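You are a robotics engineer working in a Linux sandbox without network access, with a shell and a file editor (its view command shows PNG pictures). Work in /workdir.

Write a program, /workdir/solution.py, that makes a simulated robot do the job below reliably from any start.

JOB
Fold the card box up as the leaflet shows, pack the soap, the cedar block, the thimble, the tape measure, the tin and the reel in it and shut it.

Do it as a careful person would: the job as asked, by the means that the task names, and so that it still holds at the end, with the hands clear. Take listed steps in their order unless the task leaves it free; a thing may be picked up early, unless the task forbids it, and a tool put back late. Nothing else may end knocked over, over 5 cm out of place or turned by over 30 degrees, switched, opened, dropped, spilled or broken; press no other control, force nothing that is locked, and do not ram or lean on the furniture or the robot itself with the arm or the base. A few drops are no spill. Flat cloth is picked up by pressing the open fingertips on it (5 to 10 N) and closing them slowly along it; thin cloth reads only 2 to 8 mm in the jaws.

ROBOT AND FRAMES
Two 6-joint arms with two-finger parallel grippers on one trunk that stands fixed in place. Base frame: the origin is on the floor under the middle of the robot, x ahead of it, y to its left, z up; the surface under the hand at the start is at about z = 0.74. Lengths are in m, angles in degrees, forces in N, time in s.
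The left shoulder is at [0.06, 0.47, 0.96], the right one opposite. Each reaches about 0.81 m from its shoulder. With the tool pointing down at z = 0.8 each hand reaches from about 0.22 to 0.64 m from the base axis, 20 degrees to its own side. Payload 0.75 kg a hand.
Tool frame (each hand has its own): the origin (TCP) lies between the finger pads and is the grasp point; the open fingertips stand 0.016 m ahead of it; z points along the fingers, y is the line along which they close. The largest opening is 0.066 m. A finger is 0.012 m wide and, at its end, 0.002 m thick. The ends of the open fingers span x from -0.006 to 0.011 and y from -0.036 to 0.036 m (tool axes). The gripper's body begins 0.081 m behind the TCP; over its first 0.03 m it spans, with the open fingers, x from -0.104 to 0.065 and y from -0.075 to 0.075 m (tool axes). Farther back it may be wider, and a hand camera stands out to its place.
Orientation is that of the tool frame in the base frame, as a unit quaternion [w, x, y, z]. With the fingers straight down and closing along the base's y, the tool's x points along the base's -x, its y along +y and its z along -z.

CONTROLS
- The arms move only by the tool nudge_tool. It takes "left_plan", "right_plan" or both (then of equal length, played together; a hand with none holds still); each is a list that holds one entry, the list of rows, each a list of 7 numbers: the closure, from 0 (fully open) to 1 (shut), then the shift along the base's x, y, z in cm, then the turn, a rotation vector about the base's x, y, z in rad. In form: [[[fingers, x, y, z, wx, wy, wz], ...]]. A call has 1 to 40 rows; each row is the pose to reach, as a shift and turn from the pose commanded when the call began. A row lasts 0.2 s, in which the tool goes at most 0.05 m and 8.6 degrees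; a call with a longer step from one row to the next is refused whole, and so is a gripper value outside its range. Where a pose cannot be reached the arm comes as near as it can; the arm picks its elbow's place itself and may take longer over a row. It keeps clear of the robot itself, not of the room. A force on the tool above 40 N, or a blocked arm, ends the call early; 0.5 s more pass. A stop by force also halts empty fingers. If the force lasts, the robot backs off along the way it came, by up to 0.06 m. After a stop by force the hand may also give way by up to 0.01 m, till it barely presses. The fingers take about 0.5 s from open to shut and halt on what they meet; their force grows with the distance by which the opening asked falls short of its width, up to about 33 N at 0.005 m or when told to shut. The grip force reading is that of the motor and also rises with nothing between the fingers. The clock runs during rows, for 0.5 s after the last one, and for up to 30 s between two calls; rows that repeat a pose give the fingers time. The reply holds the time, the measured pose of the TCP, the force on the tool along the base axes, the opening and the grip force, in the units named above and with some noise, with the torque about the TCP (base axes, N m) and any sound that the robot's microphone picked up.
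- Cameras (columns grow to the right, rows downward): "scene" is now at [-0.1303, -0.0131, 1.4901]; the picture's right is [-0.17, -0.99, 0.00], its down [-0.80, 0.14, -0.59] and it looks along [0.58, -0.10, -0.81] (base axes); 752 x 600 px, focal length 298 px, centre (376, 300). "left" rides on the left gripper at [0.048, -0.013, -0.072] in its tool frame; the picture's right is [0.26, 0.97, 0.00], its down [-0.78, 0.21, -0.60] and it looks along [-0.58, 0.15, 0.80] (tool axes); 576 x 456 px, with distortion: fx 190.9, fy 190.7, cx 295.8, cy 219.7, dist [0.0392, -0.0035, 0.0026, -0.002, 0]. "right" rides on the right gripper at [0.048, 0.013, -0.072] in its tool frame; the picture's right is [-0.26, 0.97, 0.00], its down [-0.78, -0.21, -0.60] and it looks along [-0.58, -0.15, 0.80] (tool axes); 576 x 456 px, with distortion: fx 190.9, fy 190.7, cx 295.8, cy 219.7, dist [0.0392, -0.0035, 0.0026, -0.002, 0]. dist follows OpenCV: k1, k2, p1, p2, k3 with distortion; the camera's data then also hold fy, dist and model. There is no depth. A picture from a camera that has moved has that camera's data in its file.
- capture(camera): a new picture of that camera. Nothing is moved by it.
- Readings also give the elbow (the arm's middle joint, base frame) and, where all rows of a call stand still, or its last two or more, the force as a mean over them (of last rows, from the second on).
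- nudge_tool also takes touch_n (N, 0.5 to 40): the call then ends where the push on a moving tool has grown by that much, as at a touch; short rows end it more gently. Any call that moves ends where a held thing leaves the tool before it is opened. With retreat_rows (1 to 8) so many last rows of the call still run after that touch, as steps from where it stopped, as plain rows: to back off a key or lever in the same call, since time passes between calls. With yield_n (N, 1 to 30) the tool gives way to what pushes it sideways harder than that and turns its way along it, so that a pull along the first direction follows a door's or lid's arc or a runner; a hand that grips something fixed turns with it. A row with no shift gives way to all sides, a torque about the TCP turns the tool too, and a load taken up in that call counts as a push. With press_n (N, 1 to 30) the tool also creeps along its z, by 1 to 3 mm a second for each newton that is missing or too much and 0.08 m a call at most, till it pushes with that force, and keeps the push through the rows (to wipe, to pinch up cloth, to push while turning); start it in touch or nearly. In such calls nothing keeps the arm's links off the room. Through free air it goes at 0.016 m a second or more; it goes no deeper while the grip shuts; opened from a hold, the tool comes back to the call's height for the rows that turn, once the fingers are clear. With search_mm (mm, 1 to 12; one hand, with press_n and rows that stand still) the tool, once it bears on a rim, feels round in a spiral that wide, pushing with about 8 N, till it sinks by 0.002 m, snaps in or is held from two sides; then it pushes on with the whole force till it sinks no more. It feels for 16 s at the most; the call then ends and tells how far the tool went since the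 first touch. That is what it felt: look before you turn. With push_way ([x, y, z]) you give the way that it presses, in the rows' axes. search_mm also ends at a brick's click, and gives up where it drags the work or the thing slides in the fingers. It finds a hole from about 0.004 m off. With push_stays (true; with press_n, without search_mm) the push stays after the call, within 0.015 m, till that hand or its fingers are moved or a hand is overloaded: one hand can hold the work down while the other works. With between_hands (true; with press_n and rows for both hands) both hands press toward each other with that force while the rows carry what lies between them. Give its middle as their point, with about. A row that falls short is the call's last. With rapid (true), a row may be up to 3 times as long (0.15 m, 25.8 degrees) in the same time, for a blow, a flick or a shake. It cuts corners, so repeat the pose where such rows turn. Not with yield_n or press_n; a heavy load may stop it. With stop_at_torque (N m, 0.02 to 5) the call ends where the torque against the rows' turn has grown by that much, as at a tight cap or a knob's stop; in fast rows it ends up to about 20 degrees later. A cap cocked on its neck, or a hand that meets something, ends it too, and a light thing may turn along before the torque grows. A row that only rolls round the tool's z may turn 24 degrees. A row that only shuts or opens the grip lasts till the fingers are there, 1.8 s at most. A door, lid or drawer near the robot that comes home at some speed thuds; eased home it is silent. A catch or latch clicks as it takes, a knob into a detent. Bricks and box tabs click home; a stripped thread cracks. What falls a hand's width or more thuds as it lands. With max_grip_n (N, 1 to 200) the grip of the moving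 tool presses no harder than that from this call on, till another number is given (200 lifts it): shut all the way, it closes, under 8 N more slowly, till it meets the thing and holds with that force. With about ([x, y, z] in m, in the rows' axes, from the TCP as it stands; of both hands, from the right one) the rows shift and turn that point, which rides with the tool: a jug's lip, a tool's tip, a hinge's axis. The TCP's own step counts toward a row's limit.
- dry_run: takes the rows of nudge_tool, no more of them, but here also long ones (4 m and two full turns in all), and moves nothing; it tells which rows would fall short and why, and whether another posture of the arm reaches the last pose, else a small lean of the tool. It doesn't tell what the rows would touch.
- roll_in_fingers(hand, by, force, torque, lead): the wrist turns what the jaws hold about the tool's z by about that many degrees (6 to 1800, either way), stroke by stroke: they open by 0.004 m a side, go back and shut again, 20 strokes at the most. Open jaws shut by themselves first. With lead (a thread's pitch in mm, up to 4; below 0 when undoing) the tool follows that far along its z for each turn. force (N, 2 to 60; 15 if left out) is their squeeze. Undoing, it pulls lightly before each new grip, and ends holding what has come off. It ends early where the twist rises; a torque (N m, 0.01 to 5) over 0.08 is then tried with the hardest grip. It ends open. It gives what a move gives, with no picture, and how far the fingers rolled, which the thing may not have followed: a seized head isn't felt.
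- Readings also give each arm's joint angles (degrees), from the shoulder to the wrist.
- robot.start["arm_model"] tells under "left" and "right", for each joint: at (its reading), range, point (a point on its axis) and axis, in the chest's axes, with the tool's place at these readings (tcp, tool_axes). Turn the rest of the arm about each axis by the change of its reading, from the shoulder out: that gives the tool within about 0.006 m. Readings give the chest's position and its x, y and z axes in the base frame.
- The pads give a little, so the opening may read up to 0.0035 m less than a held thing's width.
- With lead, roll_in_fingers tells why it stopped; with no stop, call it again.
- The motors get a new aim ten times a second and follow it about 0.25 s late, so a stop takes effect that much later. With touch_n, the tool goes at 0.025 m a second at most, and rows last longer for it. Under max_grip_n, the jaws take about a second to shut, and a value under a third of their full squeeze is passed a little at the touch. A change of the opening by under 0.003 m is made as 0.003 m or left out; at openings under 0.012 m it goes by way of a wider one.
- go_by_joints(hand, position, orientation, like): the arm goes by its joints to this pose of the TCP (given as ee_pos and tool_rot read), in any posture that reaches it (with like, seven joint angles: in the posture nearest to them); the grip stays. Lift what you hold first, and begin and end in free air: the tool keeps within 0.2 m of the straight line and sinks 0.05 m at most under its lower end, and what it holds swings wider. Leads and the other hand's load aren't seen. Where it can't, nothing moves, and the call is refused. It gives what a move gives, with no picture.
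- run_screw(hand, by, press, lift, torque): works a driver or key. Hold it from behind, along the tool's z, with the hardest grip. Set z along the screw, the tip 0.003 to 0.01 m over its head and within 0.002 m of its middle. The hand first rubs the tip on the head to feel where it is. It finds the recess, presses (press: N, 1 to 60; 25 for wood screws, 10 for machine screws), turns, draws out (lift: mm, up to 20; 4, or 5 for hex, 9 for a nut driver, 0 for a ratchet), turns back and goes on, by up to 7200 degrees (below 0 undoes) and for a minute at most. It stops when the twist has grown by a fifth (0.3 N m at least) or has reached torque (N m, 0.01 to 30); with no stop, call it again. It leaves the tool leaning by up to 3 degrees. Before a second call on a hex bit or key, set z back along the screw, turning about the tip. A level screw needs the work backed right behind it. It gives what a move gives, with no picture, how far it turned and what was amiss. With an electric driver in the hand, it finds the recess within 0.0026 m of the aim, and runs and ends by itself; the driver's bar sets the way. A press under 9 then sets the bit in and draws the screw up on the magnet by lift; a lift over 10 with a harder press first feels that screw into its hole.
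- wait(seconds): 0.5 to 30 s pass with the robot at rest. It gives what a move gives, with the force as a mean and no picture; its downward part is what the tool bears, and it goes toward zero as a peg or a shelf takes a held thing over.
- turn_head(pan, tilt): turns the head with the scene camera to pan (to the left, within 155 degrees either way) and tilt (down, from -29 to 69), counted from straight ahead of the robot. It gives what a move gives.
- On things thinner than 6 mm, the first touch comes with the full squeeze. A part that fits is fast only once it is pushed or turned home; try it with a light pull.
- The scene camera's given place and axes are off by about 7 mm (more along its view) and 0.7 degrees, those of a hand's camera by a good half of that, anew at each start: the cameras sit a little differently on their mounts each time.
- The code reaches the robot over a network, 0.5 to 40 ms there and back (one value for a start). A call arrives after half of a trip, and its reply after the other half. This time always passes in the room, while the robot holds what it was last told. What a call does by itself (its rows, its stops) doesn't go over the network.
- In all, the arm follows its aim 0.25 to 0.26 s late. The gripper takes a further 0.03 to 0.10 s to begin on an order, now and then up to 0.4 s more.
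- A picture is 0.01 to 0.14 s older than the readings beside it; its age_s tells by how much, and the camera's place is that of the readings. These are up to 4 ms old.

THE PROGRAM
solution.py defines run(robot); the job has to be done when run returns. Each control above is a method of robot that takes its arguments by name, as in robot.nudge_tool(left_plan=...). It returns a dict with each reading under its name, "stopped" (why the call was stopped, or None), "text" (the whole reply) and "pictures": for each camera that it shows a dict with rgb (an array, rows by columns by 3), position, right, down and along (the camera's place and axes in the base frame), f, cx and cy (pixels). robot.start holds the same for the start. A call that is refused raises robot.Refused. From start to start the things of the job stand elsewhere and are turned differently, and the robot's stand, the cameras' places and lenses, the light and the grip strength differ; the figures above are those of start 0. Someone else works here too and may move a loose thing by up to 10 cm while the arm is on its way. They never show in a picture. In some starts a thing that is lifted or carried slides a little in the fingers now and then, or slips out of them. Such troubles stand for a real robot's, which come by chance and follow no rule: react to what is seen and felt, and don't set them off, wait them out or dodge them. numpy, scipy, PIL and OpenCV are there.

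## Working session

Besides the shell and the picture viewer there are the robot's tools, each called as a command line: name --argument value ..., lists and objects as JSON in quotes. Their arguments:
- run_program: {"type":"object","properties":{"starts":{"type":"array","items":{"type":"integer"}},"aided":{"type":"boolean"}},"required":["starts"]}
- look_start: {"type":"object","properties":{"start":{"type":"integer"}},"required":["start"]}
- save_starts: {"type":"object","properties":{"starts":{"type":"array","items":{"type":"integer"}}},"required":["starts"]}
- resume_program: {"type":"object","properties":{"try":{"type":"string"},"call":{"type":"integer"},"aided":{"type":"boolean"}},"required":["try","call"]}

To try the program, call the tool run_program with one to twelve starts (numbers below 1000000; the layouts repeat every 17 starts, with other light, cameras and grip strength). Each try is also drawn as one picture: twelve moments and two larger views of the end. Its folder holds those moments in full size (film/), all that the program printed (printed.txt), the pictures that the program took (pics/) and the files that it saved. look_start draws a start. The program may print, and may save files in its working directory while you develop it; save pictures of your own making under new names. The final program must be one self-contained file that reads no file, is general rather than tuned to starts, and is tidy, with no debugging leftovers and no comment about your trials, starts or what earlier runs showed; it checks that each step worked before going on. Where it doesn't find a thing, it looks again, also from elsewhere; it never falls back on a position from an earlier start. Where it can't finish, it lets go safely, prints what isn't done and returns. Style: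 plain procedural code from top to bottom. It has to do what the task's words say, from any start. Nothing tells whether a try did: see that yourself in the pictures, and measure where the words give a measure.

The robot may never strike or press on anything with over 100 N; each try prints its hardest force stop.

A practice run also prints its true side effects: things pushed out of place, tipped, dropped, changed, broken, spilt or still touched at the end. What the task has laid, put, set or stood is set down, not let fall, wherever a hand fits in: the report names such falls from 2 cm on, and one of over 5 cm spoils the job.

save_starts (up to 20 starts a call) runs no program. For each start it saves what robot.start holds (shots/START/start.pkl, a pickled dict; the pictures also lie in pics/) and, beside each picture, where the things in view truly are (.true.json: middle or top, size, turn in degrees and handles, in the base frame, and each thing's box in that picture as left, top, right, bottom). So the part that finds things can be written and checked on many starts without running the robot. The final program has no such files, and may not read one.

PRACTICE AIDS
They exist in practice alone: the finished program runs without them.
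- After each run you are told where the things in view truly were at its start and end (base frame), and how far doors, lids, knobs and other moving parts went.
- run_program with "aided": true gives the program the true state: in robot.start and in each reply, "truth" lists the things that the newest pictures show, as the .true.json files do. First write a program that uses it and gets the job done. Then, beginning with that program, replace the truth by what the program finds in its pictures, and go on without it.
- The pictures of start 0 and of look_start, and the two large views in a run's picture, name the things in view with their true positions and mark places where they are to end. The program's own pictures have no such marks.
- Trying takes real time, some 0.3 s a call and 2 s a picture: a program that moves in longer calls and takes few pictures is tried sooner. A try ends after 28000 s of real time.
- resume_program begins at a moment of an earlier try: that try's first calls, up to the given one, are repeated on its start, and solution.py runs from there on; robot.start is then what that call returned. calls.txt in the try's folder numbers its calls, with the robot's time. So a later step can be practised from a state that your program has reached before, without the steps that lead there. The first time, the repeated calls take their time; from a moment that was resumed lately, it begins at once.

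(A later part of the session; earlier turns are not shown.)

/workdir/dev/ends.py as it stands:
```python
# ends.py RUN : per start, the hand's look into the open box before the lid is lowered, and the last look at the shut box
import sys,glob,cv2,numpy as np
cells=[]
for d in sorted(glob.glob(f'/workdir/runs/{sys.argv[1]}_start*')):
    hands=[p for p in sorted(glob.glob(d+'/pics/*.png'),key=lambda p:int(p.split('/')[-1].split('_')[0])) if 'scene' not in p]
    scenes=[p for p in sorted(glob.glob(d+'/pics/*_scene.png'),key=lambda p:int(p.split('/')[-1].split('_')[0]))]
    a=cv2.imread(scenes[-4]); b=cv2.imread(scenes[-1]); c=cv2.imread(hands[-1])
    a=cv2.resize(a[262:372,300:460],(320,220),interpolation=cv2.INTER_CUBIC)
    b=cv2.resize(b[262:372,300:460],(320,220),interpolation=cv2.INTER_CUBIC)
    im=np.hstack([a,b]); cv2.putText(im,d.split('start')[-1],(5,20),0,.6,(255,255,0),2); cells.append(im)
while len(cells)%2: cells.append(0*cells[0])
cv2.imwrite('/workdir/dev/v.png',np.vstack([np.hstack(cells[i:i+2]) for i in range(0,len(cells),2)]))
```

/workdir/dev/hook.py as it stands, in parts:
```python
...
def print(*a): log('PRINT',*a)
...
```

View /workdir/runs/119_start247/film.png

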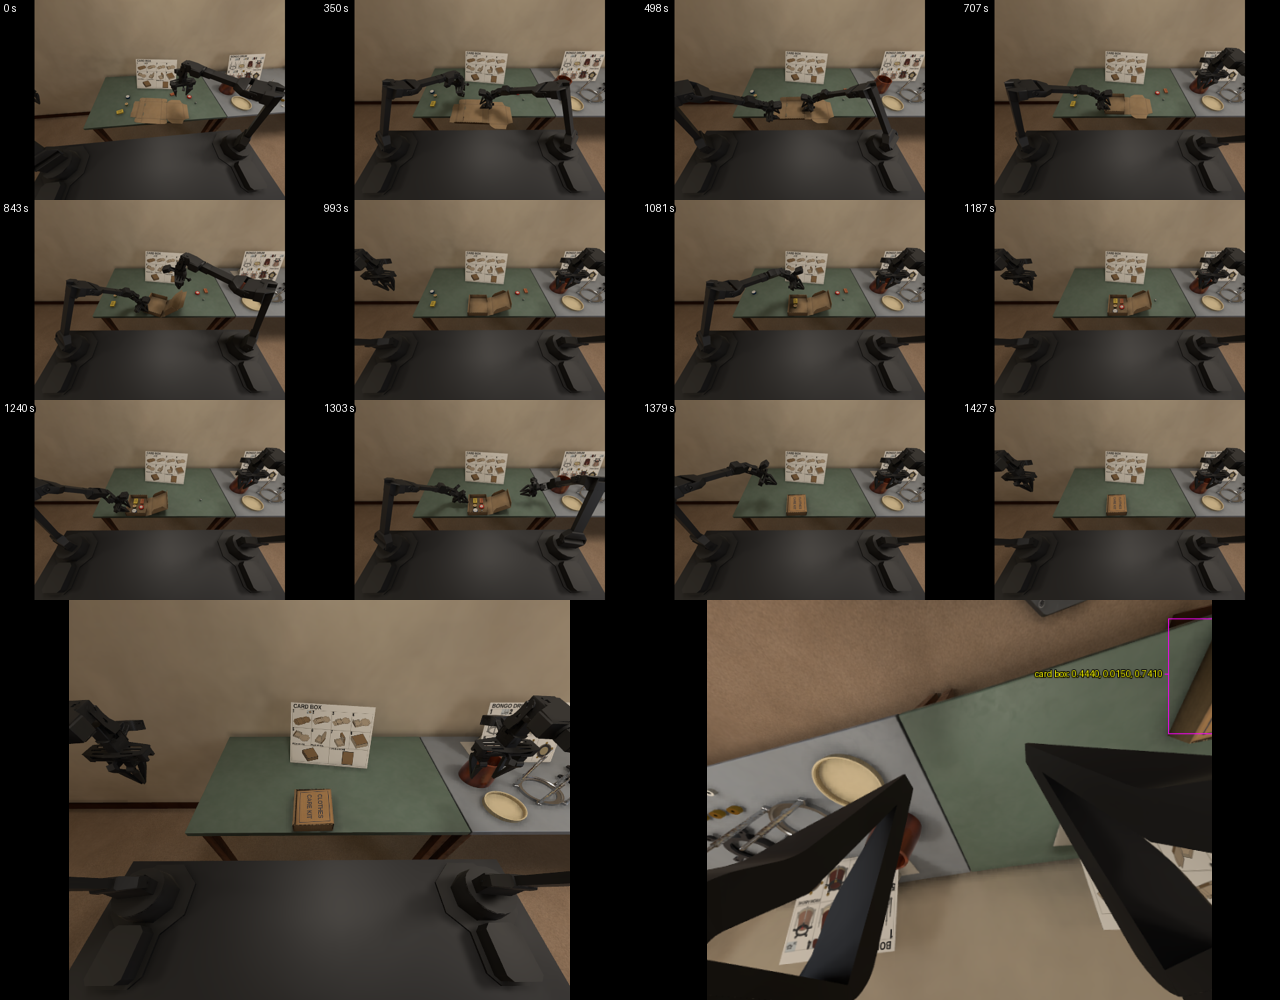

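```bash
cd /workdir && python3 -c "
from PIL import Image;import glob
for p in sorted(glob.glob('runs/119_*/film.png')): print(p, Image.open(p).size)"; tail -5 runs/119_start247/calls.txt; for d in runs/119_*; do cmp $d/solution.py solution.py; done
```

```text
runs/119_start247/film.png (1280, 1000)
runs/119_start248/film.png (1280, 1000)
runs/119_start249/film.png (1280, 1000)
runs/119_start250/film.png (1280, 1000)
runs/119_start251/film.png (1280, 1000)
runs/119_start252/film.png (1280, 1000)
runs/119_start253/film.png (1280, 1000)
runs/119_start254/film.png (1280, 1000)
runs/119_start255/film.png (1280, 1000)
runs/119_start256/film.png (1280, 1000)
runs/119_start257/film.png (1280, 1000)
runs/119_start258/film.png (1280, 1000)
886 1422.3 s go_by_joints
887 1423.5 s nudge_tool
888 1423.5 s capture
889 1423.6 s capture
890 1427.1 s go_by_joints
```

```bash
cd /workdir && cat > dev/ends2.py <<'E'
# ends2.py RUN : from film.png only: open-box moments and the large end view
import sys,glob,cv2,numpy as np
cells=[]
for d in sorted(glob.glob(f'/workdir/runs/{sys.argv[1]}_start*')):
    f=cv2.imread(d+'/film.png')
    def mom(k):
        r,c=divmod(k,4); t=f[r*200:(r+1)*200,c*320:(c+1)*320]
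        return cv2.resize(t[82:124,120:200],(304,160),interpolation=cv2.INTER_CUBIC)
    end=cv2.resize(f[695:865,170:490],(301,160),interpolation=cv2.INTER_AREA)
    im=np.hstack([mom(7),mom(8),mom(9),end]); cv2.putText(im,d.split('start')[-1],(5,20),0,.6,(255,255,0),2); cells.append(im)
cv2.imwrite('/workdir/dev/v1.png',np.vstack(cells[:6])); cv2.imwrite('/workdir/dev/v2.png',np.vstack(cells[6:]))
E
python3 dev/ends2.py 119
```

```text
(no output)
```

View /workdir/dev/v1.png

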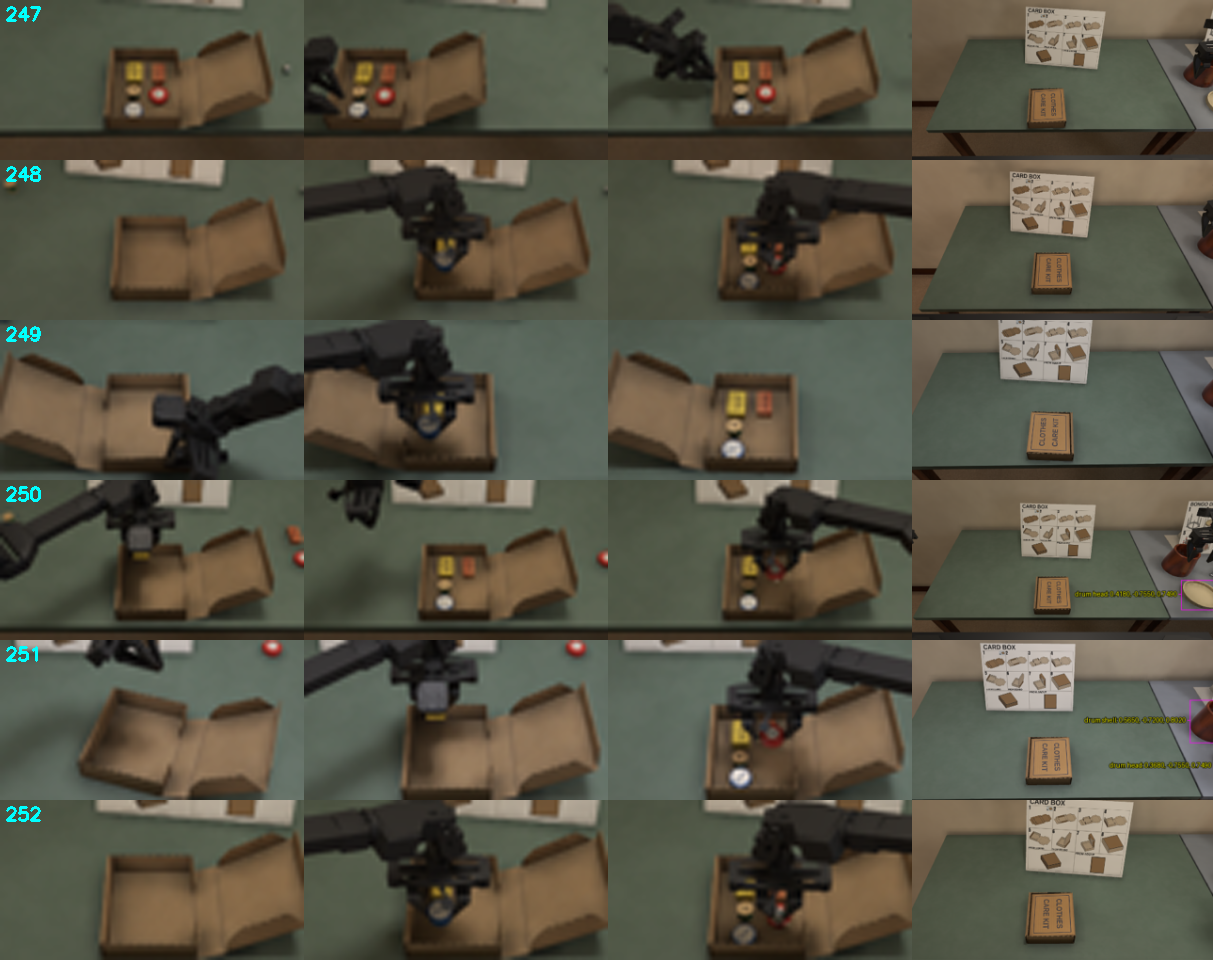

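View /workdir/dev/v2.png

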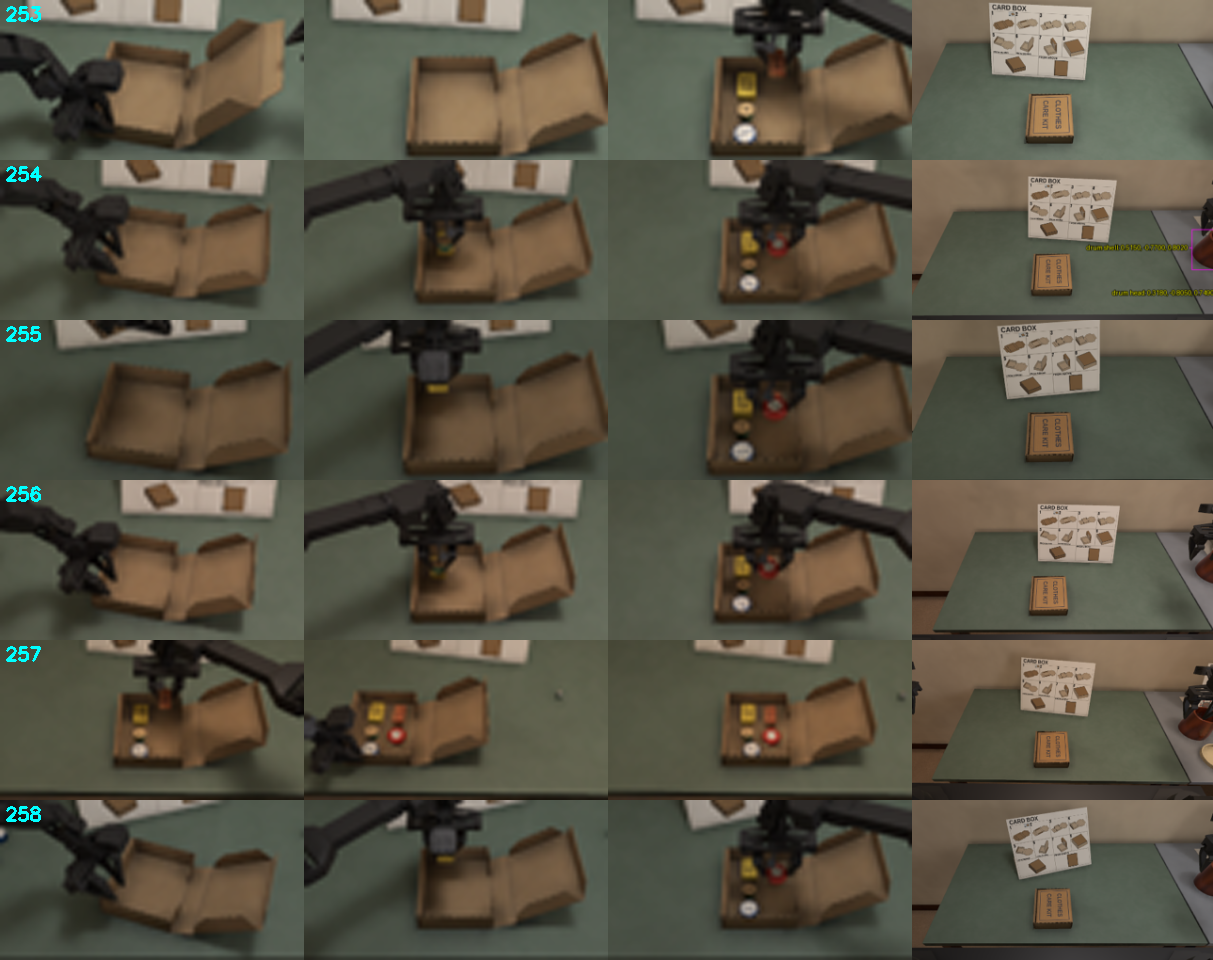

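run_program --starts '[259,260,261,262,263,264,265,266,267,268,269,270]' --aided false

```text
start 259: the program ran to its end; ended at 1219 s after 734 calls; force stops 0; side effects: none; picture: runs/120_start259/film.png
truly, at the start (base frame, m): card box middle [0.477, 0.011, 0.741], turned 175.0 degrees; soap middle [0.321, 0.267, 0.75], turned -178.0 degrees; card box inside top [0.477, 0.01, 0.743], turned 175.0 degrees; cedar block middle [0.607, -0.363, 0.749], turned 130.0 degrees; thimble middle [0.281, -0.293, 0.751], turned -144.0 degrees; tape measure middle [0.32, -0.374, 0.748], turned -85.0 degrees; tin middle [0.627, 0.255, 0.749], turned -8.0 degrees; reel middle [0.524, 0.27, 0.752], turned 6.0 degrees; card box right lid wing middle [0.35, -0.188, 0.741], turned to 0.0 degrees (shut 90.0, open 0.0); card box right back ear middle [0.349, -0.084, 0.741], turned to 0.0 degrees (shut 90.0, open 0.0); card box right side middle [0.357, 0.021, 0.741], turned to 0.0 degrees (shut 90.0, open 0.0); card box right front ear middle [0.366, 0.128, 0.741], turned to -0.0 degrees (shut 90.0, open 0.0); card box lid middle [0.461, -0.194, 0.741], turned to 0.0 degrees (shut 90.0, open 0.0); card box back wall middle [0.469, -0.094, 0.741], turned to -0.0 degrees (shut 90.0, open 0.0); card box lid flap middle [0.453, -0.29, 0.741], turned to 0.0 degrees (shut 90.0, open 0.0); card box front wall middle [0.486, 0.117, 0.741], turned to -0.0 degrees (shut 90.0, open 0.0)
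truly, at the end (base frame, m): card box middle [0.398, 0.001, 0.741], turned -179.0 degrees
truly, parts that move: card box right lid wing turns from 90 (shut) to 0 (open) degrees: 0 at the start, 0 to 166 on the way, 97.2 at the end; card box right back ear turns from 90 (shut) to 0 (open) degrees: 0 at the start, 0 to 147.1 on the way, 89.5 at the end; card box right side turns from 90 (shut) to 0 (open) degrees: 0 at the start, 0 to 134.1 on the way, 90.2 at the end; card box right front ear turns from 90 (shut) to 0 (open) degrees: -0 at the start, -0 to 147.3 on the way, 89.6 at the end; card box lid turns from 90 (shut) to 0 (open) degrees: 0 at the start, -0.6 to 94.9 on the way, 94.9 at the end; card box back wall turns from 90 (shut) to 0 (open) degrees: -0 at the start, -0 to 90.5 on the way, 87.6 at the end; card box lid flap turns from 90 (shut) to 0 (open) degrees: 0 at the start, -28.3 to 110.8 on the way, 84.8 at the end; card box front wall turns from 90 (shut) to 0 (open) degrees: -0 at the start, -0 to 91.4 on the way, 89.4 at the end
The box is folded and shut.
All things are packed.

start 260: the program ran to its end; ended at 1593 s after 986 calls; force stops 0; side effects: none; picture: runs/120_start260/film.png
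truly, at the start (base frame, m): card box middle [0.337, -0.077, 0.741], turned -148.0 degrees; soap middle [0.504, 0.238, 0.75], turned 72.0 degrees; card box inside top [0.338, -0.079, 0.743], turned -148.0 degrees; cedar block middle [0.27, -0.311, 0.749], turned 85.0 degrees; thimble middle [0.369, -0.464, 0.751], turned -84.0 degrees; tape measure middle [0.601, -0.384, 0.748], turned -54.0 degrees; tin middle [0.519, 0.334, 0.749], turned 92.0 degrees; reel middle [0.249, 0.339, 0.752], turned 11.0 degrees; card box right lid wing middle [0.355, -0.313, 0.741], turned to 0.0 degrees (shut 90.0, open 0.0); card box lid middle [0.447, -0.252, 0.741], turned to 0.0 degrees (shut 90.0, open 0.0); card box back wall middle [0.393, -0.167, 0.741], turned to -0.0 degrees (shut 90.0, open 0.0); card box right back ear middle [0.291, -0.23, 0.741], turned to 0.0 degrees (shut 90.0, open 0.0); card box left front ear middle [0.382, 0.078, 0.741], turned to -0.0 degrees (shut 90.0, open 0.0); card box lid flap middle [0.497, -0.334, 0.741], turned to 0.0 degrees (shut 90.0, open 0.0); card box inner wall middle [0.252, 0.058, 0.741], turned to 0.0 degrees (shut 90.0, open 0.0); card box wall top middle [0.267, 0.036, 0.741], turned to -0.0 degrees (shut 90.0, open 0.0)
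truly, at the end (base frame, m): card box middle [0.406, 0.003, 0.741], turned -180.0 degrees
truly, parts that move: card box right lid wing turns from 90 (shut) to 0 (open) degrees: 0 at the start, 0 to 162.1 on the way, 97.1 at the end; card box lid turns from 90 (shut) to 0 (open) degrees: 0 at the start, -0.4 to 94.9 on the way, 94.9 at the end; card box back wall turns from 90 (shut) to 0 (open) degrees: -0 at the start, -0.3 to 90.5 on the way, 87.6 at the end; card box right back ear turns from 90 (shut) to 0 (open) degrees: 0 at the start, -5.2 to 146.6 on the way, 90 at the end; card box left front ear turns from 90 (shut) to 0 (open) degrees: -0 at the start, -1.5 to 146.5 on the way, 89.6 at the end; card box lid flap turns from 90 (shut) to 0 (open) degrees: 0 at the start, -24.3 to 105.3 on the way, 84.8 at the end; card box inner wall turns from 90 (shut) to 0 (open) degrees: 0 at the start, -2.7 to 107.3 on the way, 93.7 at the end; card box wall top turns from 90 (shut) to 0 (open) degrees: -0 at the start, -0 to 98.9 on the way, 85.4 at the end
clear table: stopped in row 5 (left hand): the held thing left the tool; the commanded pose is now the measured one
clear table: the cedar block is not in the fingers
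fold side far: the box has moved
pack tin: stopped in row 5 (left hand): the held thing left the tool; the commanded pose is now the measured one
The box is folded and shut.
All things are packed.

start 261: the program ran to its end; ended at 1262 s after 757 calls; force stops 0; side effects: none; picture: runs/120_start261/film.png
truly, at the start (base frame, m): card box middle [0.452, -0.073, 0.741], turned 12.0 degrees; soap middle [0.428, 0.318, 0.75], turned 37.0 degrees; card box inside top [0.452, -0.071, 0.743], turned 12.0 degrees; cedar block middle [0.617, -0.493, 0.749], turned -94.0 degrees; thimble middle [0.487, -0.321, 0.751], turned 158.0 degrees; tape measure middle [0.703, -0.363, 0.748], turned 53.0 degrees; tin middle [0.392, 0.415, 0.749], turned 146.0 degrees; reel middle [0.343, 0.308, 0.752], turned -77.0 degrees; card box left lid wing middle [0.301, 0.109, 0.741], turned to 0.0 degrees (shut 90.0, open 0.0); card box lid middle [0.41, 0.129, 0.741], turned to 0.0 degrees (shut 90.0, open 0.0); card box left back ear middle [0.313, 0.005, 0.741], turned to 0.0 degrees (shut 90.0, open 0.0); card box back wall middle [0.431, 0.03, 0.741], turned to -0.0 degrees (shut 90.0, open 0.0); card box lid flap middle [0.391, 0.223, 0.741], turned to 0.0 degrees (shut 90.0, open 0.0); card box left front ear middle [0.356, -0.203, 0.741], turned to -0.0 degrees (shut 90.0, open 0.0); card box right lid wing middle [0.518, 0.154, 0.741], turned to 0.0 degrees (shut 90.0, open 0.0); card box left side middle [0.334, -0.098, 0.741], turned to 0.0 degrees (shut 90.0, open 0.0)
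truly, at the end (base frame, m): card box middle [0.401, 0.0, 0.741], turned -1.0 degrees
truly, parts that move: card box left lid wing turns from 90 (shut) to 0 (open) degrees: 0 at the start, -0.7 to 165.2 on the way, 96 at the end; card box lid turns from 90 (shut) to 0 (open) degrees: 0 at the start, -0.9 to 94.9 on the way, 94.9 at the end; card box left back ear turns from 90 (shut) to 0 (open) degrees: 0 at the start, 0 to 147.1 on the way, 89.5 at the end; card box back wall turns from 90 (shut) to 0 (open) degrees: -0 at the start, -0.8 to 90.5 on the way, 87.6 at the end; card box lid flap turns from 90 (shut) to 0 (open) degrees: 0 at the start, -30.4 to 103.6 on the way, 84.8 at the end; card box left front ear turns from 90 (shut) to 0 (open) degrees: -0 at the start, -0 to 146.6 on the way, 89.8 at the end; card box right lid wing turns from 90 (shut) to 0 (open) degrees: 0 at the start, 0 to 166.6 on the way, 97.5 at the end; card box left side turns from 90 (shut) to 0 (open) degrees: 0 at the start, 0 to 133.6 on the way, 89.7 at the end
fold ear near front ear: go_by_joints refused: it found no way there; nothing moved
pack soap: the soap is not in the fingers
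The box is folded and shut.
All things are packed.

start 262: the program ran to its end; ended at 1233 s after 758 calls; force stops 0; side effects: none; picture: runs/120_start262/film.png
truly, at the start (base frame, m): card box middle [0.451, 0.01, 0.741], turned -174.0 degrees; soap middle [0.57, 0.316, 0.75], turned -145.0 degrees; card box inside top [0.451, 0.009, 0.743], turned -174.0 degrees; cedar block middle [0.404, -0.362, 0.749], turned -159.0 degrees; thimble middle [0.612, -0.432, 0.751], turned -69.0 degrees; tape measure middle [0.283, -0.286, 0.748], turned -47.0 degrees; tin middle [0.456, 0.268, 0.749], turned 136.0 degrees; reel middle [0.378, 0.354, 0.752], turned -112.0 degrees; card box right lid wing middle [0.364, -0.21, 0.741], turned to 0.0 degrees (shut 90.0, open 0.0); card box right back ear middle [0.343, -0.107, 0.741], turned to 0.0 degrees (shut 90.0, open 0.0); card box lid middle [0.474, -0.195, 0.741], turned to 0.0 degrees (shut 90.0, open 0.0); card box lid flap middle [0.484, -0.29, 0.741], turned to 0.0 degrees (shut 90.0, open 0.0); card box back wall middle [0.463, -0.095, 0.741], turned to -0.0 degrees (shut 90.0, open 0.0); card box right front ear middle [0.32, 0.104, 0.741], turned to -0.0 degrees (shut 90.0, open 0.0); card box right side middle [0.331, -0.003, 0.741], turned to 0.0 degrees (shut 90.0, open 0.0); card box left lid wing middle [0.584, -0.186, 0.741], turned to 0.0 degrees (shut 90.0, open 0.0)
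truly, at the end (base frame, m): card box middle [0.398, 0.002, 0.741], turned -179.0 degrees
truly, parts that move: card box right lid wing turns from 90 (shut) to 0 (open) degrees: 0 at the start, 0 to 165 on the way, 95.9 at the end; card box right back ear turns from 90 (shut) to 0 (open) degrees: 0 at the start, 0 to 145.2 on the way, 89.6 at the end; card box lid turns from 90 (shut) to 0 (open) degrees: 0 at the start, -0.7 to 94.9 on the way, 94.9 at the end; card box lid flap turns from 90 (shut) to 0 (open) degrees: 0 at the start, -27.9 to 110.3 on the way, 84.9 at the end; card box back wall turns from 90 (shut) to 0 (open) degrees: -0 at the start, -0.4 to 90.5 on the way, 87.6 at the end; card box right front ear turns from 90 (shut) to 0 (open) degrees: -0 at the start, -0.1 to 146 on the way, 89.6 at the end; card box right side turns from 90 (shut) to 0 (open) degrees: 0 at the start, 0 to 129.8 on the way, 89.7 at the end; card box left lid wing turns from 90 (shut) to 0 (open) degrees: 0 at the start, 0 to 164.5 on the way, 95.5 at the end
The box is folded and shut.
All things are packed.

start 263: the program ran to its end; ended at 927 s after 569 calls; force stops 0; side effects: none; picture: runs/120_start263/film.png
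truly, at the start (base frame, m): card box middle [0.485, 0.01, 0.741], turned 166.0 degrees; soap middle [0.415, 0.371, 0.75], turned 84.0 degrees; card box inside top [0.485, 0.008, 0.743], turned 166.0 degrees; cedar block middle [0.584, -0.458, 0.749], turned -83.0 degrees; thimble middle [0.526, -0.419, 0.751], turned 63.0 degrees; tape measure middle [0.623, -0.27, 0.748], turned 33.0 degrees; tin middle [0.345, 0.281, 0.749], turned 76.0 degrees; reel middle [0.516, 0.268, 0.752], turned 68.0 degrees; card box right lid wing middle [0.328, -0.167, 0.741], turned to 0.0 degrees (shut 90.0, open 0.0); card box lid middle [0.436, -0.19, 0.741], turned to 0.0 degrees (shut 90.0, open 0.0); card box right front ear middle [0.394, 0.143, 0.741], turned to -0.0 degrees (shut 90.0, open 0.0); card box lid flap middle [0.413, -0.284, 0.741], turned to 0.0 degrees (shut 90.0, open 0.0); card box right side middle [0.368, 0.039, 0.741], turned to 0.0 degrees (shut 90.0, open 0.0); card box right back ear middle [0.343, -0.063, 0.741], turned to 0.0 degrees (shut 90.0, open 0.0); card box back wall middle [0.46, -0.093, 0.741], turned to -0.0 degrees (shut 90.0, open 0.0); card box left lid wing middle [0.542, -0.22, 0.741], turned to 0.0 degrees (shut 90.0, open 0.0)
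truly, at the end (base frame, m): card box middle [0.406, 0.091, 0.741], turned 180.0 degrees; soap middle [0.415, 0.371, 0.75], turned 84.0 degrees; card box inside top [0.406, 0.089, 0.743], turned 180.0 degrees; cedar block middle [0.584, -0.458, 0.749], turned -83.0 degrees; thimble middle [0.526, -0.419, 0.751], turned 63.0 degrees; tape measure middle [0.45, -0.398, 0.748], turned 34.0 degrees; tin middle [0.327, 0.405, 0.749], turned 76.0 degrees; reel middle [0.521, 0.406, 0.752], turned 68.0 degrees; card box lid flap middle [0.405, -0.161, 0.868], turned to 1.3 degrees (shut 90.0, open 0.0); card box wall top middle [0.406, 0.169, 0.79], turned to 81.4 degrees (shut 90.0, open 0.0)
truly, parts that move: card box right lid wing turns from 90 (shut) to 0 (open) degrees: 0 at the start, 0 to 0.3 on the way, 0.3 at the end; card box lid turns from 90 (shut) to 0 (open) degrees: 0 at the start, -0.4 to 38.3 on the way, 38.1 at the end; card box right front ear turns from 90 (shut) to 0 (open) degrees: -0 at the start, -0 to 144.9 on the way, 89.6 at the end; card box lid flap turns from 90 (shut) to 0 (open) degrees: 0 at the start, 0 to 1.3 on the way, 1.3 at the end; card box right side turns from 90 (shut) to 0 (open) degrees: 0 at the start, 0 to 131.2 on the way, 89.7 at the end; card box right back ear turns from 90 (shut) to 0 (open) degrees: 0 at the start, 0 to 144.3 on the way, 82.7 at the end; card box back wall turns from 90 (shut) to 0 (open) degrees: -0 at the start, -1.4 to 6.5 on the way, 6.5 at the end; card box left lid wing turns from 90 (shut) to 0 (open) degrees: 0 at the start, 0 to 0.1 on the way, 0.1 at the end
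Not done: "raise lid" and the steps after it.
Not packed: soap, reel, tin, cedar block, tape measure, thimble.

start 264: the program ran to its end; ended at 1294 s after 802 calls; force stops 0; side effects: none; picture: runs/120_start264/film.png
truly, at the start (base frame, m): card box middle [0.477, -0.007, 0.741], turned 171.0 degrees; soap middle [0.47, 0.279, 0.75], turned -73.0 degrees; card box inside top [0.476, -0.009, 0.743], turned 171.0 degrees; cedar block middle [0.652, -0.227, 0.749], turned 110.0 degrees; thimble middle [0.511, -0.423, 0.751], turned 9.0 degrees; tape measure middle [0.599, -0.387, 0.748], turned 6.0 degrees; tin middle [0.652, 0.231, 0.749], turned 102.0 degrees; reel middle [0.55, 0.23, 0.752], turned 82.0 degrees; card box lid middle [0.445, -0.211, 0.741], turned to -0.0 degrees (shut 90.0, open 0.0); card box lid flap middle [0.43, -0.306, 0.741], turned to 0.0 degrees (shut 90.0, open 0.0); card box right lid wing middle [0.335, -0.197, 0.741], turned to 0.0 degrees (shut 90.0, open 0.0); card box back wall middle [0.46, -0.112, 0.741], turned to -0.0 degrees (shut 90.0, open 0.0); card box left lid wing middle [0.554, -0.231, 0.741], turned to 0.0 degrees (shut 90.0, open 0.0); card box right back ear middle [0.342, -0.093, 0.741], turned to 0.0 degrees (shut 90.0, open 0.0); card box left back ear middle [0.58, -0.13, 0.741], turned to 0.0 degrees (shut 90.0, open 0.0); card box right side middle [0.357, 0.011, 0.741], turned to 0.0 degrees (shut 90.0, open 0.0)
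truly, at the end (base frame, m): card box middle [0.444, 0.009, 0.741], turned -180.0 degrees
truly, parts that move: card box lid turns from 90 (shut) to 0 (open) degrees: -0 at the start, -0.4 to 94.6 on the way, 94.6 at the end; card box lid flap turns from 90 (shut) to 0 (open) degrees: 0 at the start, -28 to 106.3 on the way, 85.1 at the end; card box right lid wing turns from 90 (shut) to 0 (open) degrees: 0 at the start, 0 to 167.7 on the way, 98.8 at the end; card box back wall turns from 90 (shut) to 0 (open) degrees: -0 at the start, -1.4 to 90.5 on the way, 87.6 at the end; card box left lid wing turns from 90 (shut) to 0 (open) degrees: 0 at the start, 0 to 172 on the way, 103 at the end; card box right back ear turns from 90 (shut) to 0 (open) degrees: 0 at the start, 0 to 144.1 on the way, 89.5 at the end; card box left back ear turns from 90 (shut) to 0 (open) degrees: 0 at the start, -1.5 to 146.5 on the way, 91.1 at the end; card box right side turns from 90 (shut) to 0 (open) degrees: 0 at the start, 0 to 129.8 on the way, 89.8 at the end
The box is folded and shut.
All things are packed.

start 265: the program ran to its end; ended at 1236 s after 740 calls; force stops 0; side effects: none; picture: runs/120_start265/film.png
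truly, at the start (base frame, m): card box middle [0.377, 0.029, 0.741], turned -161.0 degrees; soap middle [0.286, 0.288, 0.75], turned -114.0 degrees; card box inside top [0.378, 0.028, 0.743], turned -161.0 degrees; cedar block middle [0.33, -0.474, 0.749], turned -122.0 degrees; thimble middle [0.622, -0.394, 0.751], turned -58.0 degrees; tape measure middle [0.553, -0.45, 0.748], turned 109.0 degrees; tin middle [0.426, 0.294, 0.749], turned -119.0 degrees; reel middle [0.64, 0.367, 0.752], turned 127.0 degrees; card box right lid wing middle [0.343, -0.205, 0.741], turned to 0.0 degrees (shut 90.0, open 0.0); card box lid middle [0.446, -0.165, 0.741], turned to 0.0 degrees (shut 90.0, open 0.0); card box right back ear middle [0.299, -0.11, 0.741], turned to 0.0 degrees (shut 90.0, open 0.0); card box lid flap middle [0.478, -0.256, 0.741], turned to 0.0 degrees (shut 90.0, open 0.0); card box back wall middle [0.413, -0.071, 0.741], turned to -0.0 degrees (shut 90.0, open 0.0); card box left lid wing middle [0.551, -0.132, 0.741], turned to 0.0 degrees (shut 90.0, open 0.0); card box right front ear middle [0.228, 0.091, 0.741], turned to -0.0 degrees (shut 90.0, open 0.0); card box front wall middle [0.342, 0.129, 0.741], turned to -0.0 degrees (shut 90.0, open 0.0)
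truly, at the end (base frame, m): card box middle [0.401, 0.005, 0.741], turned 179.0 degrees
truly, parts that move: card box right lid wing turns from 90 (shut) to 0 (open) degrees: 0 at the start, 0 to 165.3 on the way, 96.4 at the end; card box lid turns from 90 (shut) to 0 (open) degrees: 0 at the start, -1 to 94.3 on the way, 94.3 at the end; card box right back ear turns from 90 (shut) to 0 (open) degrees: 0 at the start, 0 to 145.7 on the way, 90 at the end; card box lid flap turns from 90 (shut) to 0 (open) degrees: 0 at the start, -27.4 to 107 on the way, 85.5 at the end; card box back wall turns from 90 (shut) to 0 (open) degrees: -0 at the start, -0.5 to 90.5 on the way, 87.6 at the end; card box left lid wing turns from 90 (shut) to 0 (open) degrees: 0 at the start, 0 to 172 on the way, 99.6 at the end; card box right front ear turns from 90 (shut) to 0 (open) degrees: -0 at the start, -0 to 148.3 on the way, 89.6 at the end; card box front wall turns from 90 (shut) to 0 (open) degrees: -0 at the start, -0 to 91.4 on the way, 89.5 at the end
The box is folded and shut.
All things are packed.

start 266: the program ran to its end; ended at 1295 s after 820 calls; force stops 0; side effects: none; picture: runs/120_start266/film.png
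truly, at the start (base frame, m): card box middle [0.443, -0.026, 0.741], turned -3.0 degrees; soap middle [0.574, 0.424, 0.75], turned 90.0 degrees; card box inside top [0.443, -0.025, 0.743], turned -3.0 degrees; cedar block middle [0.349, -0.341, 0.749], turned 111.0 degrees; thimble middle [0.63, -0.059, 0.751], turned -50.0 degrees; tape measure middle [0.63, -0.293, 0.748], turned -177.0 degrees; tin middle [0.736, 0.34, 0.749], turned 35.0 degrees; reel middle [0.529, 0.333, 0.752], turned -7.0 degrees; card box left lid wing middle [0.345, 0.189, 0.741], turned to 0.0 degrees (shut 90.0, open 0.0); card box left back ear middle [0.329, 0.086, 0.741], turned to 0.0 degrees (shut 90.0, open 0.0); card box left front ear middle [0.316, -0.126, 0.741], turned to -0.0 degrees (shut 90.0, open 0.0); card box lid middle [0.455, 0.18, 0.741], turned to 0.0 degrees (shut 90.0, open 0.0); card box back wall middle [0.449, 0.079, 0.741], turned to -0.0 degrees (shut 90.0, open 0.0); card box left side middle [0.322, -0.019, 0.741], turned to 0.0 degrees (shut 90.0, open 0.0); card box lid flap middle [0.46, 0.276, 0.741], turned to 0.0 degrees (shut 90.0, open 0.0); card box front wall middle [0.436, -0.132, 0.741], turned to -0.0 degrees (shut 90.0, open 0.0)
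truly, at the end (base frame, m): card box middle [0.405, -0.007, 0.741], turned 0.0 degrees; card box inside top [0.405, -0.005, 0.743], turned 0.0 degrees
truly, parts that move: card box left lid wing turns from 90 (shut) to 0 (open) degrees: 0 at the start, 0 to 166.1 on the way, 97.4 at the end; card box left back ear turns from 90 (shut) to 0 (open) degrees: 0 at the start, 0 to 145 on the way, 90 at the end; card box left front ear turns from 90 (shut) to 0 (open) degrees: -0 at the start, -0 to 144.9 on the way, 89.6 at the end; card box lid turns from 90 (shut) to 0 (open) degrees: 0 at the start, -0.9 to 94.3 on the way, 94.3 at the end; card box back wall turns from 90 (shut) to 0 (open) degrees: -0 at the start, -1.5 to 90.5 on the way, 87.6 at the end; card box left side turns from 90 (shut) to 0 (open) degrees: 0 at the start, 0 to 131.9 on the way, 89.5 at the end; card box lid flap turns from 90 (shut) to 0 (open) degrees: 0 at the start, -25.2 to 103.6 on the way, 85.4 at the end; card box front wall turns from 90 (shut) to 0 (open) degrees: -0 at the start, -0 to 91.4 on the way, 89.5 at the end
fold side far: the box has moved
pack cedar block: a joint of the right arm is at its end
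The box is folded and shut.
All things are packed.

start 267: the program ran to its end; ended at 1199 s after 716 calls; force stops 0; side effects: none; picture: runs/120_start267/film.png
truly, at the start (base frame, m): card box middle [0.418, 0.077, 0.741], turned 178.0 degrees; soap middle [0.365, 0.345, 0.75], turned -33.0 degrees; card box inside top [0.418, 0.076, 0.743], turned 178.0 degrees; cedar block middle [0.568, -0.324, 0.749], turned -159.0 degrees; thimble middle [0.623, -0.189, 0.751], turned -9.0 degrees; tape measure middle [0.492, -0.322, 0.748], turned -178.0 degrees; tin middle [0.344, 0.424, 0.749], turned -173.0 degrees; reel middle [0.628, 0.406, 0.752], turned 113.0 degrees; card box inner wall middle [0.423, 0.237, 0.741], turned to 0.0 degrees (shut 90.0, open 0.0); card box right lid wing middle [0.302, -0.129, 0.741], turned to 0.0 degrees (shut 90.0, open 0.0); card box wall top middle [0.422, 0.21, 0.741], turned to -0.0 degrees (shut 90.0, open 0.0); card box lid middle [0.412, -0.129, 0.741], turned to 0.0 degrees (shut 90.0, open 0.0); card box right back ear middle [0.295, -0.024, 0.741], turned to 0.0 degrees (shut 90.0, open 0.0); card box front wall middle [0.421, 0.183, 0.741], turned to -0.0 degrees (shut 90.0, open 0.0); card box back wall middle [0.415, -0.028, 0.741], turned to -0.0 degrees (shut 90.0, open 0.0); card box right front ear middle [0.301, 0.188, 0.741], turned to -0.0 degrees (shut 90.0, open 0.0)
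truly, at the end (base frame, m): card box middle [0.401, 0.007, 0.741], turned -180.0 degrees; drum head middle [0.418, -0.755, 0.749], turned -90.0 degrees
truly, parts that move: card box inner wall turns from 90 (shut) to 0 (open) degrees: 0 at the start, -1.9 to 108.1 on the way, 92.7 at the end; card box right lid wing turns from 90 (shut) to 0 (open) degrees: 0 at the start, 0 to 165.7 on the way, 96.7 at the end; card box wall top turns from 90 (shut) to 0 (open) degrees: -0 at the start, -0 to 98.6 on the way, 86.5 at the end; card box lid turns from 90 (shut) to 0 (open) degrees: 0 at the start, -0.5 to 94.6 on the way, 94.6 at the end; card box right back ear turns from 90 (shut) to 0 (open) degrees: 0 at the start, 0 to 144.7 on the way, 90 at the end; card box front wall turns from 90 (shut) to 0 (open) degrees: -0 at the start, -0 to 91.4 on the way, 89.4 at the end; card box back wall turns from 90 (shut) to 0 (open) degrees: -0 at the start, -1.5 to 90.5 on the way, 87.5 at the end; card box right front ear turns from 90 (shut) to 0 (open) degrees: -0 at the start, -0 to 145.5 on the way, 89.6 at the end
The box is folded and shut.
All things are packed.

start 268: the program ran to its end; ended at 1218 s after 729 calls; force stops 0; side effects: none; picture: runs/120_start268/film.png
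truly, at the start (base frame, m): card box middle [0.447, 0.075, 0.741], turned 166.0 degrees; soap middle [0.505, 0.413, 0.75], turned 101.0 degrees; card box inside top [0.446, 0.073, 0.743], turned 166.0 degrees; cedar block middle [0.357, -0.328, 0.749], turned -131.0 degrees; thimble middle [0.526, -0.262, 0.751], turned -92.0 degrees; tape measure middle [0.698, -0.305, 0.748], turned 48.0 degrees; tin middle [0.289, 0.393, 0.749], turned 140.0 degrees; reel middle [0.643, 0.093, 0.752], turned 53.0 degrees; card box right front ear middle [0.356, 0.208, 0.741], turned to -0.0 degrees (shut 90.0, open 0.0); card box right side middle [0.33, 0.104, 0.741], turned to 0.0 degrees (shut 90.0, open 0.0); card box front wall middle [0.472, 0.177, 0.741], turned to -0.0 degrees (shut 90.0, open 0.0); card box wall top middle [0.479, 0.204, 0.741], turned to -0.0 degrees (shut 90.0, open 0.0); card box inner wall middle [0.485, 0.23, 0.741], turned to 0.0 degrees (shut 90.0, open 0.0); card box right back ear middle [0.304, 0.002, 0.741], turned to 0.0 degrees (shut 90.0, open 0.0); card box right lid wing middle [0.289, -0.102, 0.741], turned to 0.0 degrees (shut 90.0, open 0.0); card box back wall middle [0.421, -0.028, 0.741], turned to -0.0 degrees (shut 90.0, open 0.0)
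truly, at the end (base frame, m): card box middle [0.389, 0.012, 0.741], turned -180.0 degrees; drum head middle [0.368, -0.755, 0.749], turned -90.0 degrees; drum shell middle [0.565, -0.72, 0.802], turned -90.0 degrees
truly, parts that move: card box right front ear turns from 90 (shut) to 0 (open) degrees: -0 at the start, -0 to 144.7 on the way, 89.6 at the end; card box right side turns from 90 (shut) to 0 (open) degrees: 0 at the start, 0 to 133 on the way, 89.6 at the end; card box front wall turns from 90 (shut) to 0 (open) degrees: -0 at the start, -0 to 91.4 on the way, 89.5 at the end; card box wall top turns from 90 (shut) to 0 (open) degrees: -0 at the start, -0 to 97.6 on the way, 81 at the end; card box inner wall turns from 90 (shut) to 0 (open) degrees: 0 at the start, -2.6 to 114.6 on the way, 98.1 at the end; card box right back ear turns from 90 (shut) to 0 (open) degrees: 0 at the start, 0 to 145.7 on the way, 90 at the end; card box right lid wing turns from 90 (shut) to 0 (open) degrees: 0 at the start, 0 to 166.3 on the way, 97.2 at the end; card box back wall turns from 90 (shut) to 0 (open) degrees: -0 at the start, -1.3 to 90.5 on the way, 88.2 at the end
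The box is folded and shut.
All things are packed.

start 269: the program ran to its end; ended at 1216 s after 761 calls; force stops 0; side effects: none; picture: runs/120_start269/film.png
truly, at the start (base frame, m): card box middle [0.381, 0.02, 0.741], turned -167.0 degrees; soap middle [0.444, 0.382, 0.75], turned -126.0 degrees; card box inside top [0.381, 0.019, 0.743], turned -167.0 degrees; cedar block middle [0.314, -0.427, 0.749], turned 46.0 degrees; thimble middle [0.347, -0.339, 0.751], turned -49.0 degrees; tape measure middle [0.453, -0.45, 0.748], turned -145.0 degrees; tin middle [0.594, 0.351, 0.749], turned -44.0 degrees; reel middle [0.377, 0.327, 0.752], turned -73.0 degrees; card box right front ear middle [0.239, 0.097, 0.741], turned to -0.0 degrees (shut 90.0, open 0.0); card box right back ear middle [0.288, -0.11, 0.741], turned to 0.0 degrees (shut 90.0, open 0.0); card box right lid wing middle [0.321, -0.209, 0.741], turned to 0.0 degrees (shut 90.0, open 0.0); card box right side middle [0.263, -0.007, 0.741], turned to 0.0 degrees (shut 90.0, open 0.0); card box front wall middle [0.356, 0.123, 0.741], turned to -0.0 degrees (shut 90.0, open 0.0); card box wall top middle [0.35, 0.15, 0.741], turned to -0.0 degrees (shut 90.0, open 0.0); card box inner wall middle [0.344, 0.176, 0.741], turned to 0.0 degrees (shut 90.0, open 0.0); card box back wall middle [0.405, -0.083, 0.741], turned to -0.0 degrees (shut 90.0, open 0.0)
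truly, at the end (base frame, m): card box middle [0.398, 0.004, 0.741], turned -180.0 degrees
truly, parts that move: card box right front ear turns from 90 (shut) to 0 (open) degrees: -0 at the start, -0.6 to 148.9 on the way, 89.8 at the end; card box right back ear turns from 90 (shut) to 0 (open) degrees: 0 at the start, -0.6 to 145 on the way, 91.5 at the end; card box right lid wing turns from 90 (shut) to 0 (open) degrees: 0 at the start, 0 to 166.2 on the way, 99.6 at the end; card box right side turns from 90 (shut) to 0 (open) degrees: 0 at the start, 0 to 134.5 on the way, 89.7 at the end; card box front wall turns from 90 (shut) to 0 (open) degrees: -0 at the start, -0 to 91.5 on the way, 89.4 at the end; card box wall top turns from 90 (shut) to 0 (open) degrees: -0 at the start, -0 to 98.8 on the way, 86.3 at the end; card box inner wall turns from 90 (shut) to 0 (open) degrees: 0 at the start, -1.4 to 108.3 on the way, 92.8 at the end; card box back wall turns from 90 (shut) to 0 (open) degrees: -0 at the start, -1.4 to 90.5 on the way, 87.6 at the end
pack reel: the reel is not in the fingers
The box is folded and shut.
All things are packed.

start 270: the program ran to its end; ended at 1186 s after 718 calls; force stops 0; side effects: none; picture: runs/120_start270/film.png
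truly, at the start (base frame, m): card box middle [0.405, -0.031, 0.741], turned 161.0 degrees; soap middle [0.339, 0.282, 0.75], turned -91.0 degrees; card box inside top [0.404, -0.033, 0.743], turned 161.0 degrees; cedar block middle [0.546, -0.341, 0.749], turned -70.0 degrees; thimble middle [0.468, -0.432, 0.751], turned 143.0 degrees; tape measure middle [0.311, -0.449, 0.748], turned 180.0 degrees; tin middle [0.462, 0.408, 0.749], turned -74.0 degrees; reel middle [0.525, 0.25, 0.752], turned -176.0 degrees; card box right front ear middle [0.327, 0.11, 0.741], turned to -0.0 degrees (shut 90.0, open 0.0); card box wall top middle [0.449, 0.094, 0.741], turned to -0.0 degrees (shut 90.0, open 0.0); card box front wall middle [0.44, 0.068, 0.741], turned to -0.0 degrees (shut 90.0, open 0.0); card box right side middle [0.291, 0.009, 0.741], turned to 0.0 degrees (shut 90.0, open 0.0); card box inner wall middle [0.458, 0.119, 0.741], turned to 0.0 degrees (shut 90.0, open 0.0); card box lid middle [0.336, -0.226, 0.741], turned to 0.0 degrees (shut 90.0, open 0.0); card box back wall middle [0.37, -0.131, 0.741], turned to -0.0 degrees (shut 90.0, open 0.0); card box right lid wing middle [0.231, -0.192, 0.741], turned to 0.0 degrees (shut 90.0, open 0.0)
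truly, at the end (base frame, m): card box middle [0.399, 0.006, 0.741], turned -179.0 degrees
truly, parts that move: card box right front ear turns from 90 (shut) to 0 (open) degrees: -0 at the start, -0.2 to 144.8 on the way, 89.6 at the end; card box wall top turns from 90 (shut) to 0 (open) degrees: -0 at the start, -0 to 97.6 on the way, 80.3 at the end; card box front wall turns from 90 (shut) to 0 (open) degrees: -0 at the start, -0 to 91.4 on the way, 89.5 at the end; card box right side turns from 90 (shut) to 0 (open) degrees: 0 at the start, 0 to 134 on the way, 90.1 at the end; card box inner wall turns from 90 (shut) to 0 (open) degrees: 0 at the start, -1.7 to 108.5 on the way, 98.7 at the end; card box lid turns from 90 (shut) to 0 (open) degrees: 0 at the start, -0.7 to 93.3 on the way, 93.3 at the end; card box back wall turns from 90 (shut) to 0 (open) degrees: -0 at the start, -1.4 to 90.5 on the way, 87.5 at the end; card box right lid wing turns from 90 (shut) to 0 (open) degrees: 0 at the start, 0 to 164.7 on the way, 95.4 at the end
The box is folded and shut.
All things are packed.
```

```bash
cd /workdir && echo "-- file io / aids / trial talk:"; grep -nEi "open\(|imread|imwrite|pickle|np\.load|np\.save|truth|debug|todo|trial|earlier run|start [0-9]|^class " solution.py; echo "-- imports/prints:"; grep -nE "^import|^from|print\(" solution.py; python3 -m pyflakes solution.py 2>&1 | head
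```

```text
-- file io / aids / trial talk:
-- imports/prints:
6:import re
8:import cv2
9:import numpy as np
10:from scipy.ndimage import gaussian_filter1d
11:from scipy.spatial.transform import Rotation
1881:            print(f'{name}: {trouble}')
1906:        print('The box is folded and shut.')
1908:        print(f'Not done: "{step}" and the steps after it.')
1910:    print(f'Not packed: {missing}.' if missing else 'All things are packed.')
1914:        print(f'The hands are not back at rest: {trouble}')
python3.13: No module named pyflakes
```

```bash
cd /workdir && python3 dev/ends.py 120; cat runs/120_start263/printed.txt; ls runs/120_start263/pics/*.png | sort -V | tail -40 | xargs -n1 basename | tr '\n' ' '; echo; sed -n 1820,1914p solution.py
```

```text
Not done: "raise lid" and the steps after it.
Not packed: soap, reel, tin, cedar block, tape measure, thimble.
451_scene.png 452_left.png 459_scene.png 460_left.png 469_scene.png 470_left.png 474_scene.png 475_right.png 487_scene.png 488_right.png 491_scene.png 492_left.png 496_scene.png 497_right.png 510_scene.png 511_right.png 515_scene.png 516_left.png 520_scene.png 521_right.png 532_scene.png 533_right.png 536_scene.png 537_left.png 541_scene.png 542_right.png 553_scene.png 554_right.png 557_scene.png 558_left.png 562_scene.png 563_right.png 575_scene.png 576_right.png 579_scene.png 580_left.png 584_scene.png 585_right.png 599_scene.png 600_right.png 
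# ---------------------------------------------------------------- the job

TROUBLES = RuntimeError, ValueError, cv2.error


def begin(robot):
    S.clear()
    S.update(robot=robot, reply=robot.start, clicks=0, tint={}, mounts={}, sent={}, q={}, way={}, trim={}, state=unfitted(),
             spots={}, packed={}, on_the_way=set(), holding={}, pins={}, clamp=None, troubles=0,
             aim={hand: (None, None, 0., NONE) for hand in SIDE})


def withdraw(hand):
    """Puts back what the hand holds, opens it and draws it back the way its fingers point."""
    if hand in S['holding']:
        (tip, tool), level = S['holding'][hand], (TABLE + clear_height()) * UP
        try:
            go(hand, grip=1., hold=6)  # only once the jaws have shut does their width tell whether they are empty
            if width(hand) > .008:
                move({hand: [(here(hand)[0] * [1, 1, 0] + level,), (tip * [1, 1, 0] + level, tool), (tip + .04 * UP,)]})
                go(hand, tip, step=.004, touch_n=18)
        except RuntimeError:
            resume(hand)
    tip, tool = here(hand)
    if tip[2] > TABLE + clear_height() - .02:
        return
    for retreat in (.05 * tool[:, 2], -.04 * UP, NONE):
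        try:
            tip = here(hand)[0]
            go(hand, tip, tool, closure(width(hand) + .016), NONE, hold=2)
            go(hand, tip - retreat, step=.01)
            return leave(hand)
        except RuntimeError:
            resume(hand)


def hands_off():
    """Takes both hands off the work, the one that holds the box last."""
    holders = [*S['pins'], *(S['clamp'] or [])]
    for hand in sorted(SIDE, key=lambda hand: hand in holders):
        withdraw(hand)
    S.update(holding={}, pins={}, clamp=None)
    for hand in SIDE:
        stand_back(hand)


def achieve(step, *arguments, angles={}):
    """Repeats a step till it tells of success or the creases have at least these angles."""
    name, troubled, S['troubles'] = ' '.join([step.__name__.replace('_', ' '), *arguments]), False, 0
    for tries_left in range(6, -1, -1):
        try:
            if troubled:
                hands_off()
                if step is not calibrate:
                    watch(*angles)
                troubled = False
            if angles and all(S['state'][crease] >= angle for crease, angle in angles.items()):
                return
            if tries_left and step(*arguments):
                return
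        except TROUBLES as trouble:
            print(f'{name}: {trouble}')
            troubled, S['troubles'] = True, S['troubles'] + 1
    raise RuntimeError(name)


def run(robot):
    begin(robot)
    try:
        achieve(calibrate)
        achieve(clear_table)
        for end in ENDS:
            achieve(fold_side, end, angles={end + ' side': 69})
        for ear in ('near back ear', 'far back ear', 'near front ear', 'far front ear'):
            achieve(fold_ear, ear, angles={ear: 70})
        achieve(fold_front, angles={'front': 35})
        achieve(roll_wall, angles={'front': 80, 'inner': 60})
        achieve(raise_lid, angles={'back': 30})
        for wing in ('near wing', 'far wing'):
            achieve(bend_wing, wing, angles={wing: 70})
            achieve(squeeze_wing, wing, angles={wing: 92})
        achieve(bend_flap, angles={'flap': 45})
        achieve(place_box)
        for name in SLOTS:
            achieve(pack, name)
        achieve(shut_lid, angles={'lid': 88, 'back': 86})
        print('The box is folded and shut.')
    except RuntimeError as step:
        print(f'Not done: "{step}" and the steps after it.')
    missing = ', '.join(name for name in THINGS if name not in S['packed'] or name in S['on_the_way'])
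    print(f'Not packed: {missing}.' if missing else 'All things are packed.')
    try:
        hands_off()
    except TROUBLES as trouble:
        print(f'The hands are not back at rest: {trouble}')
```

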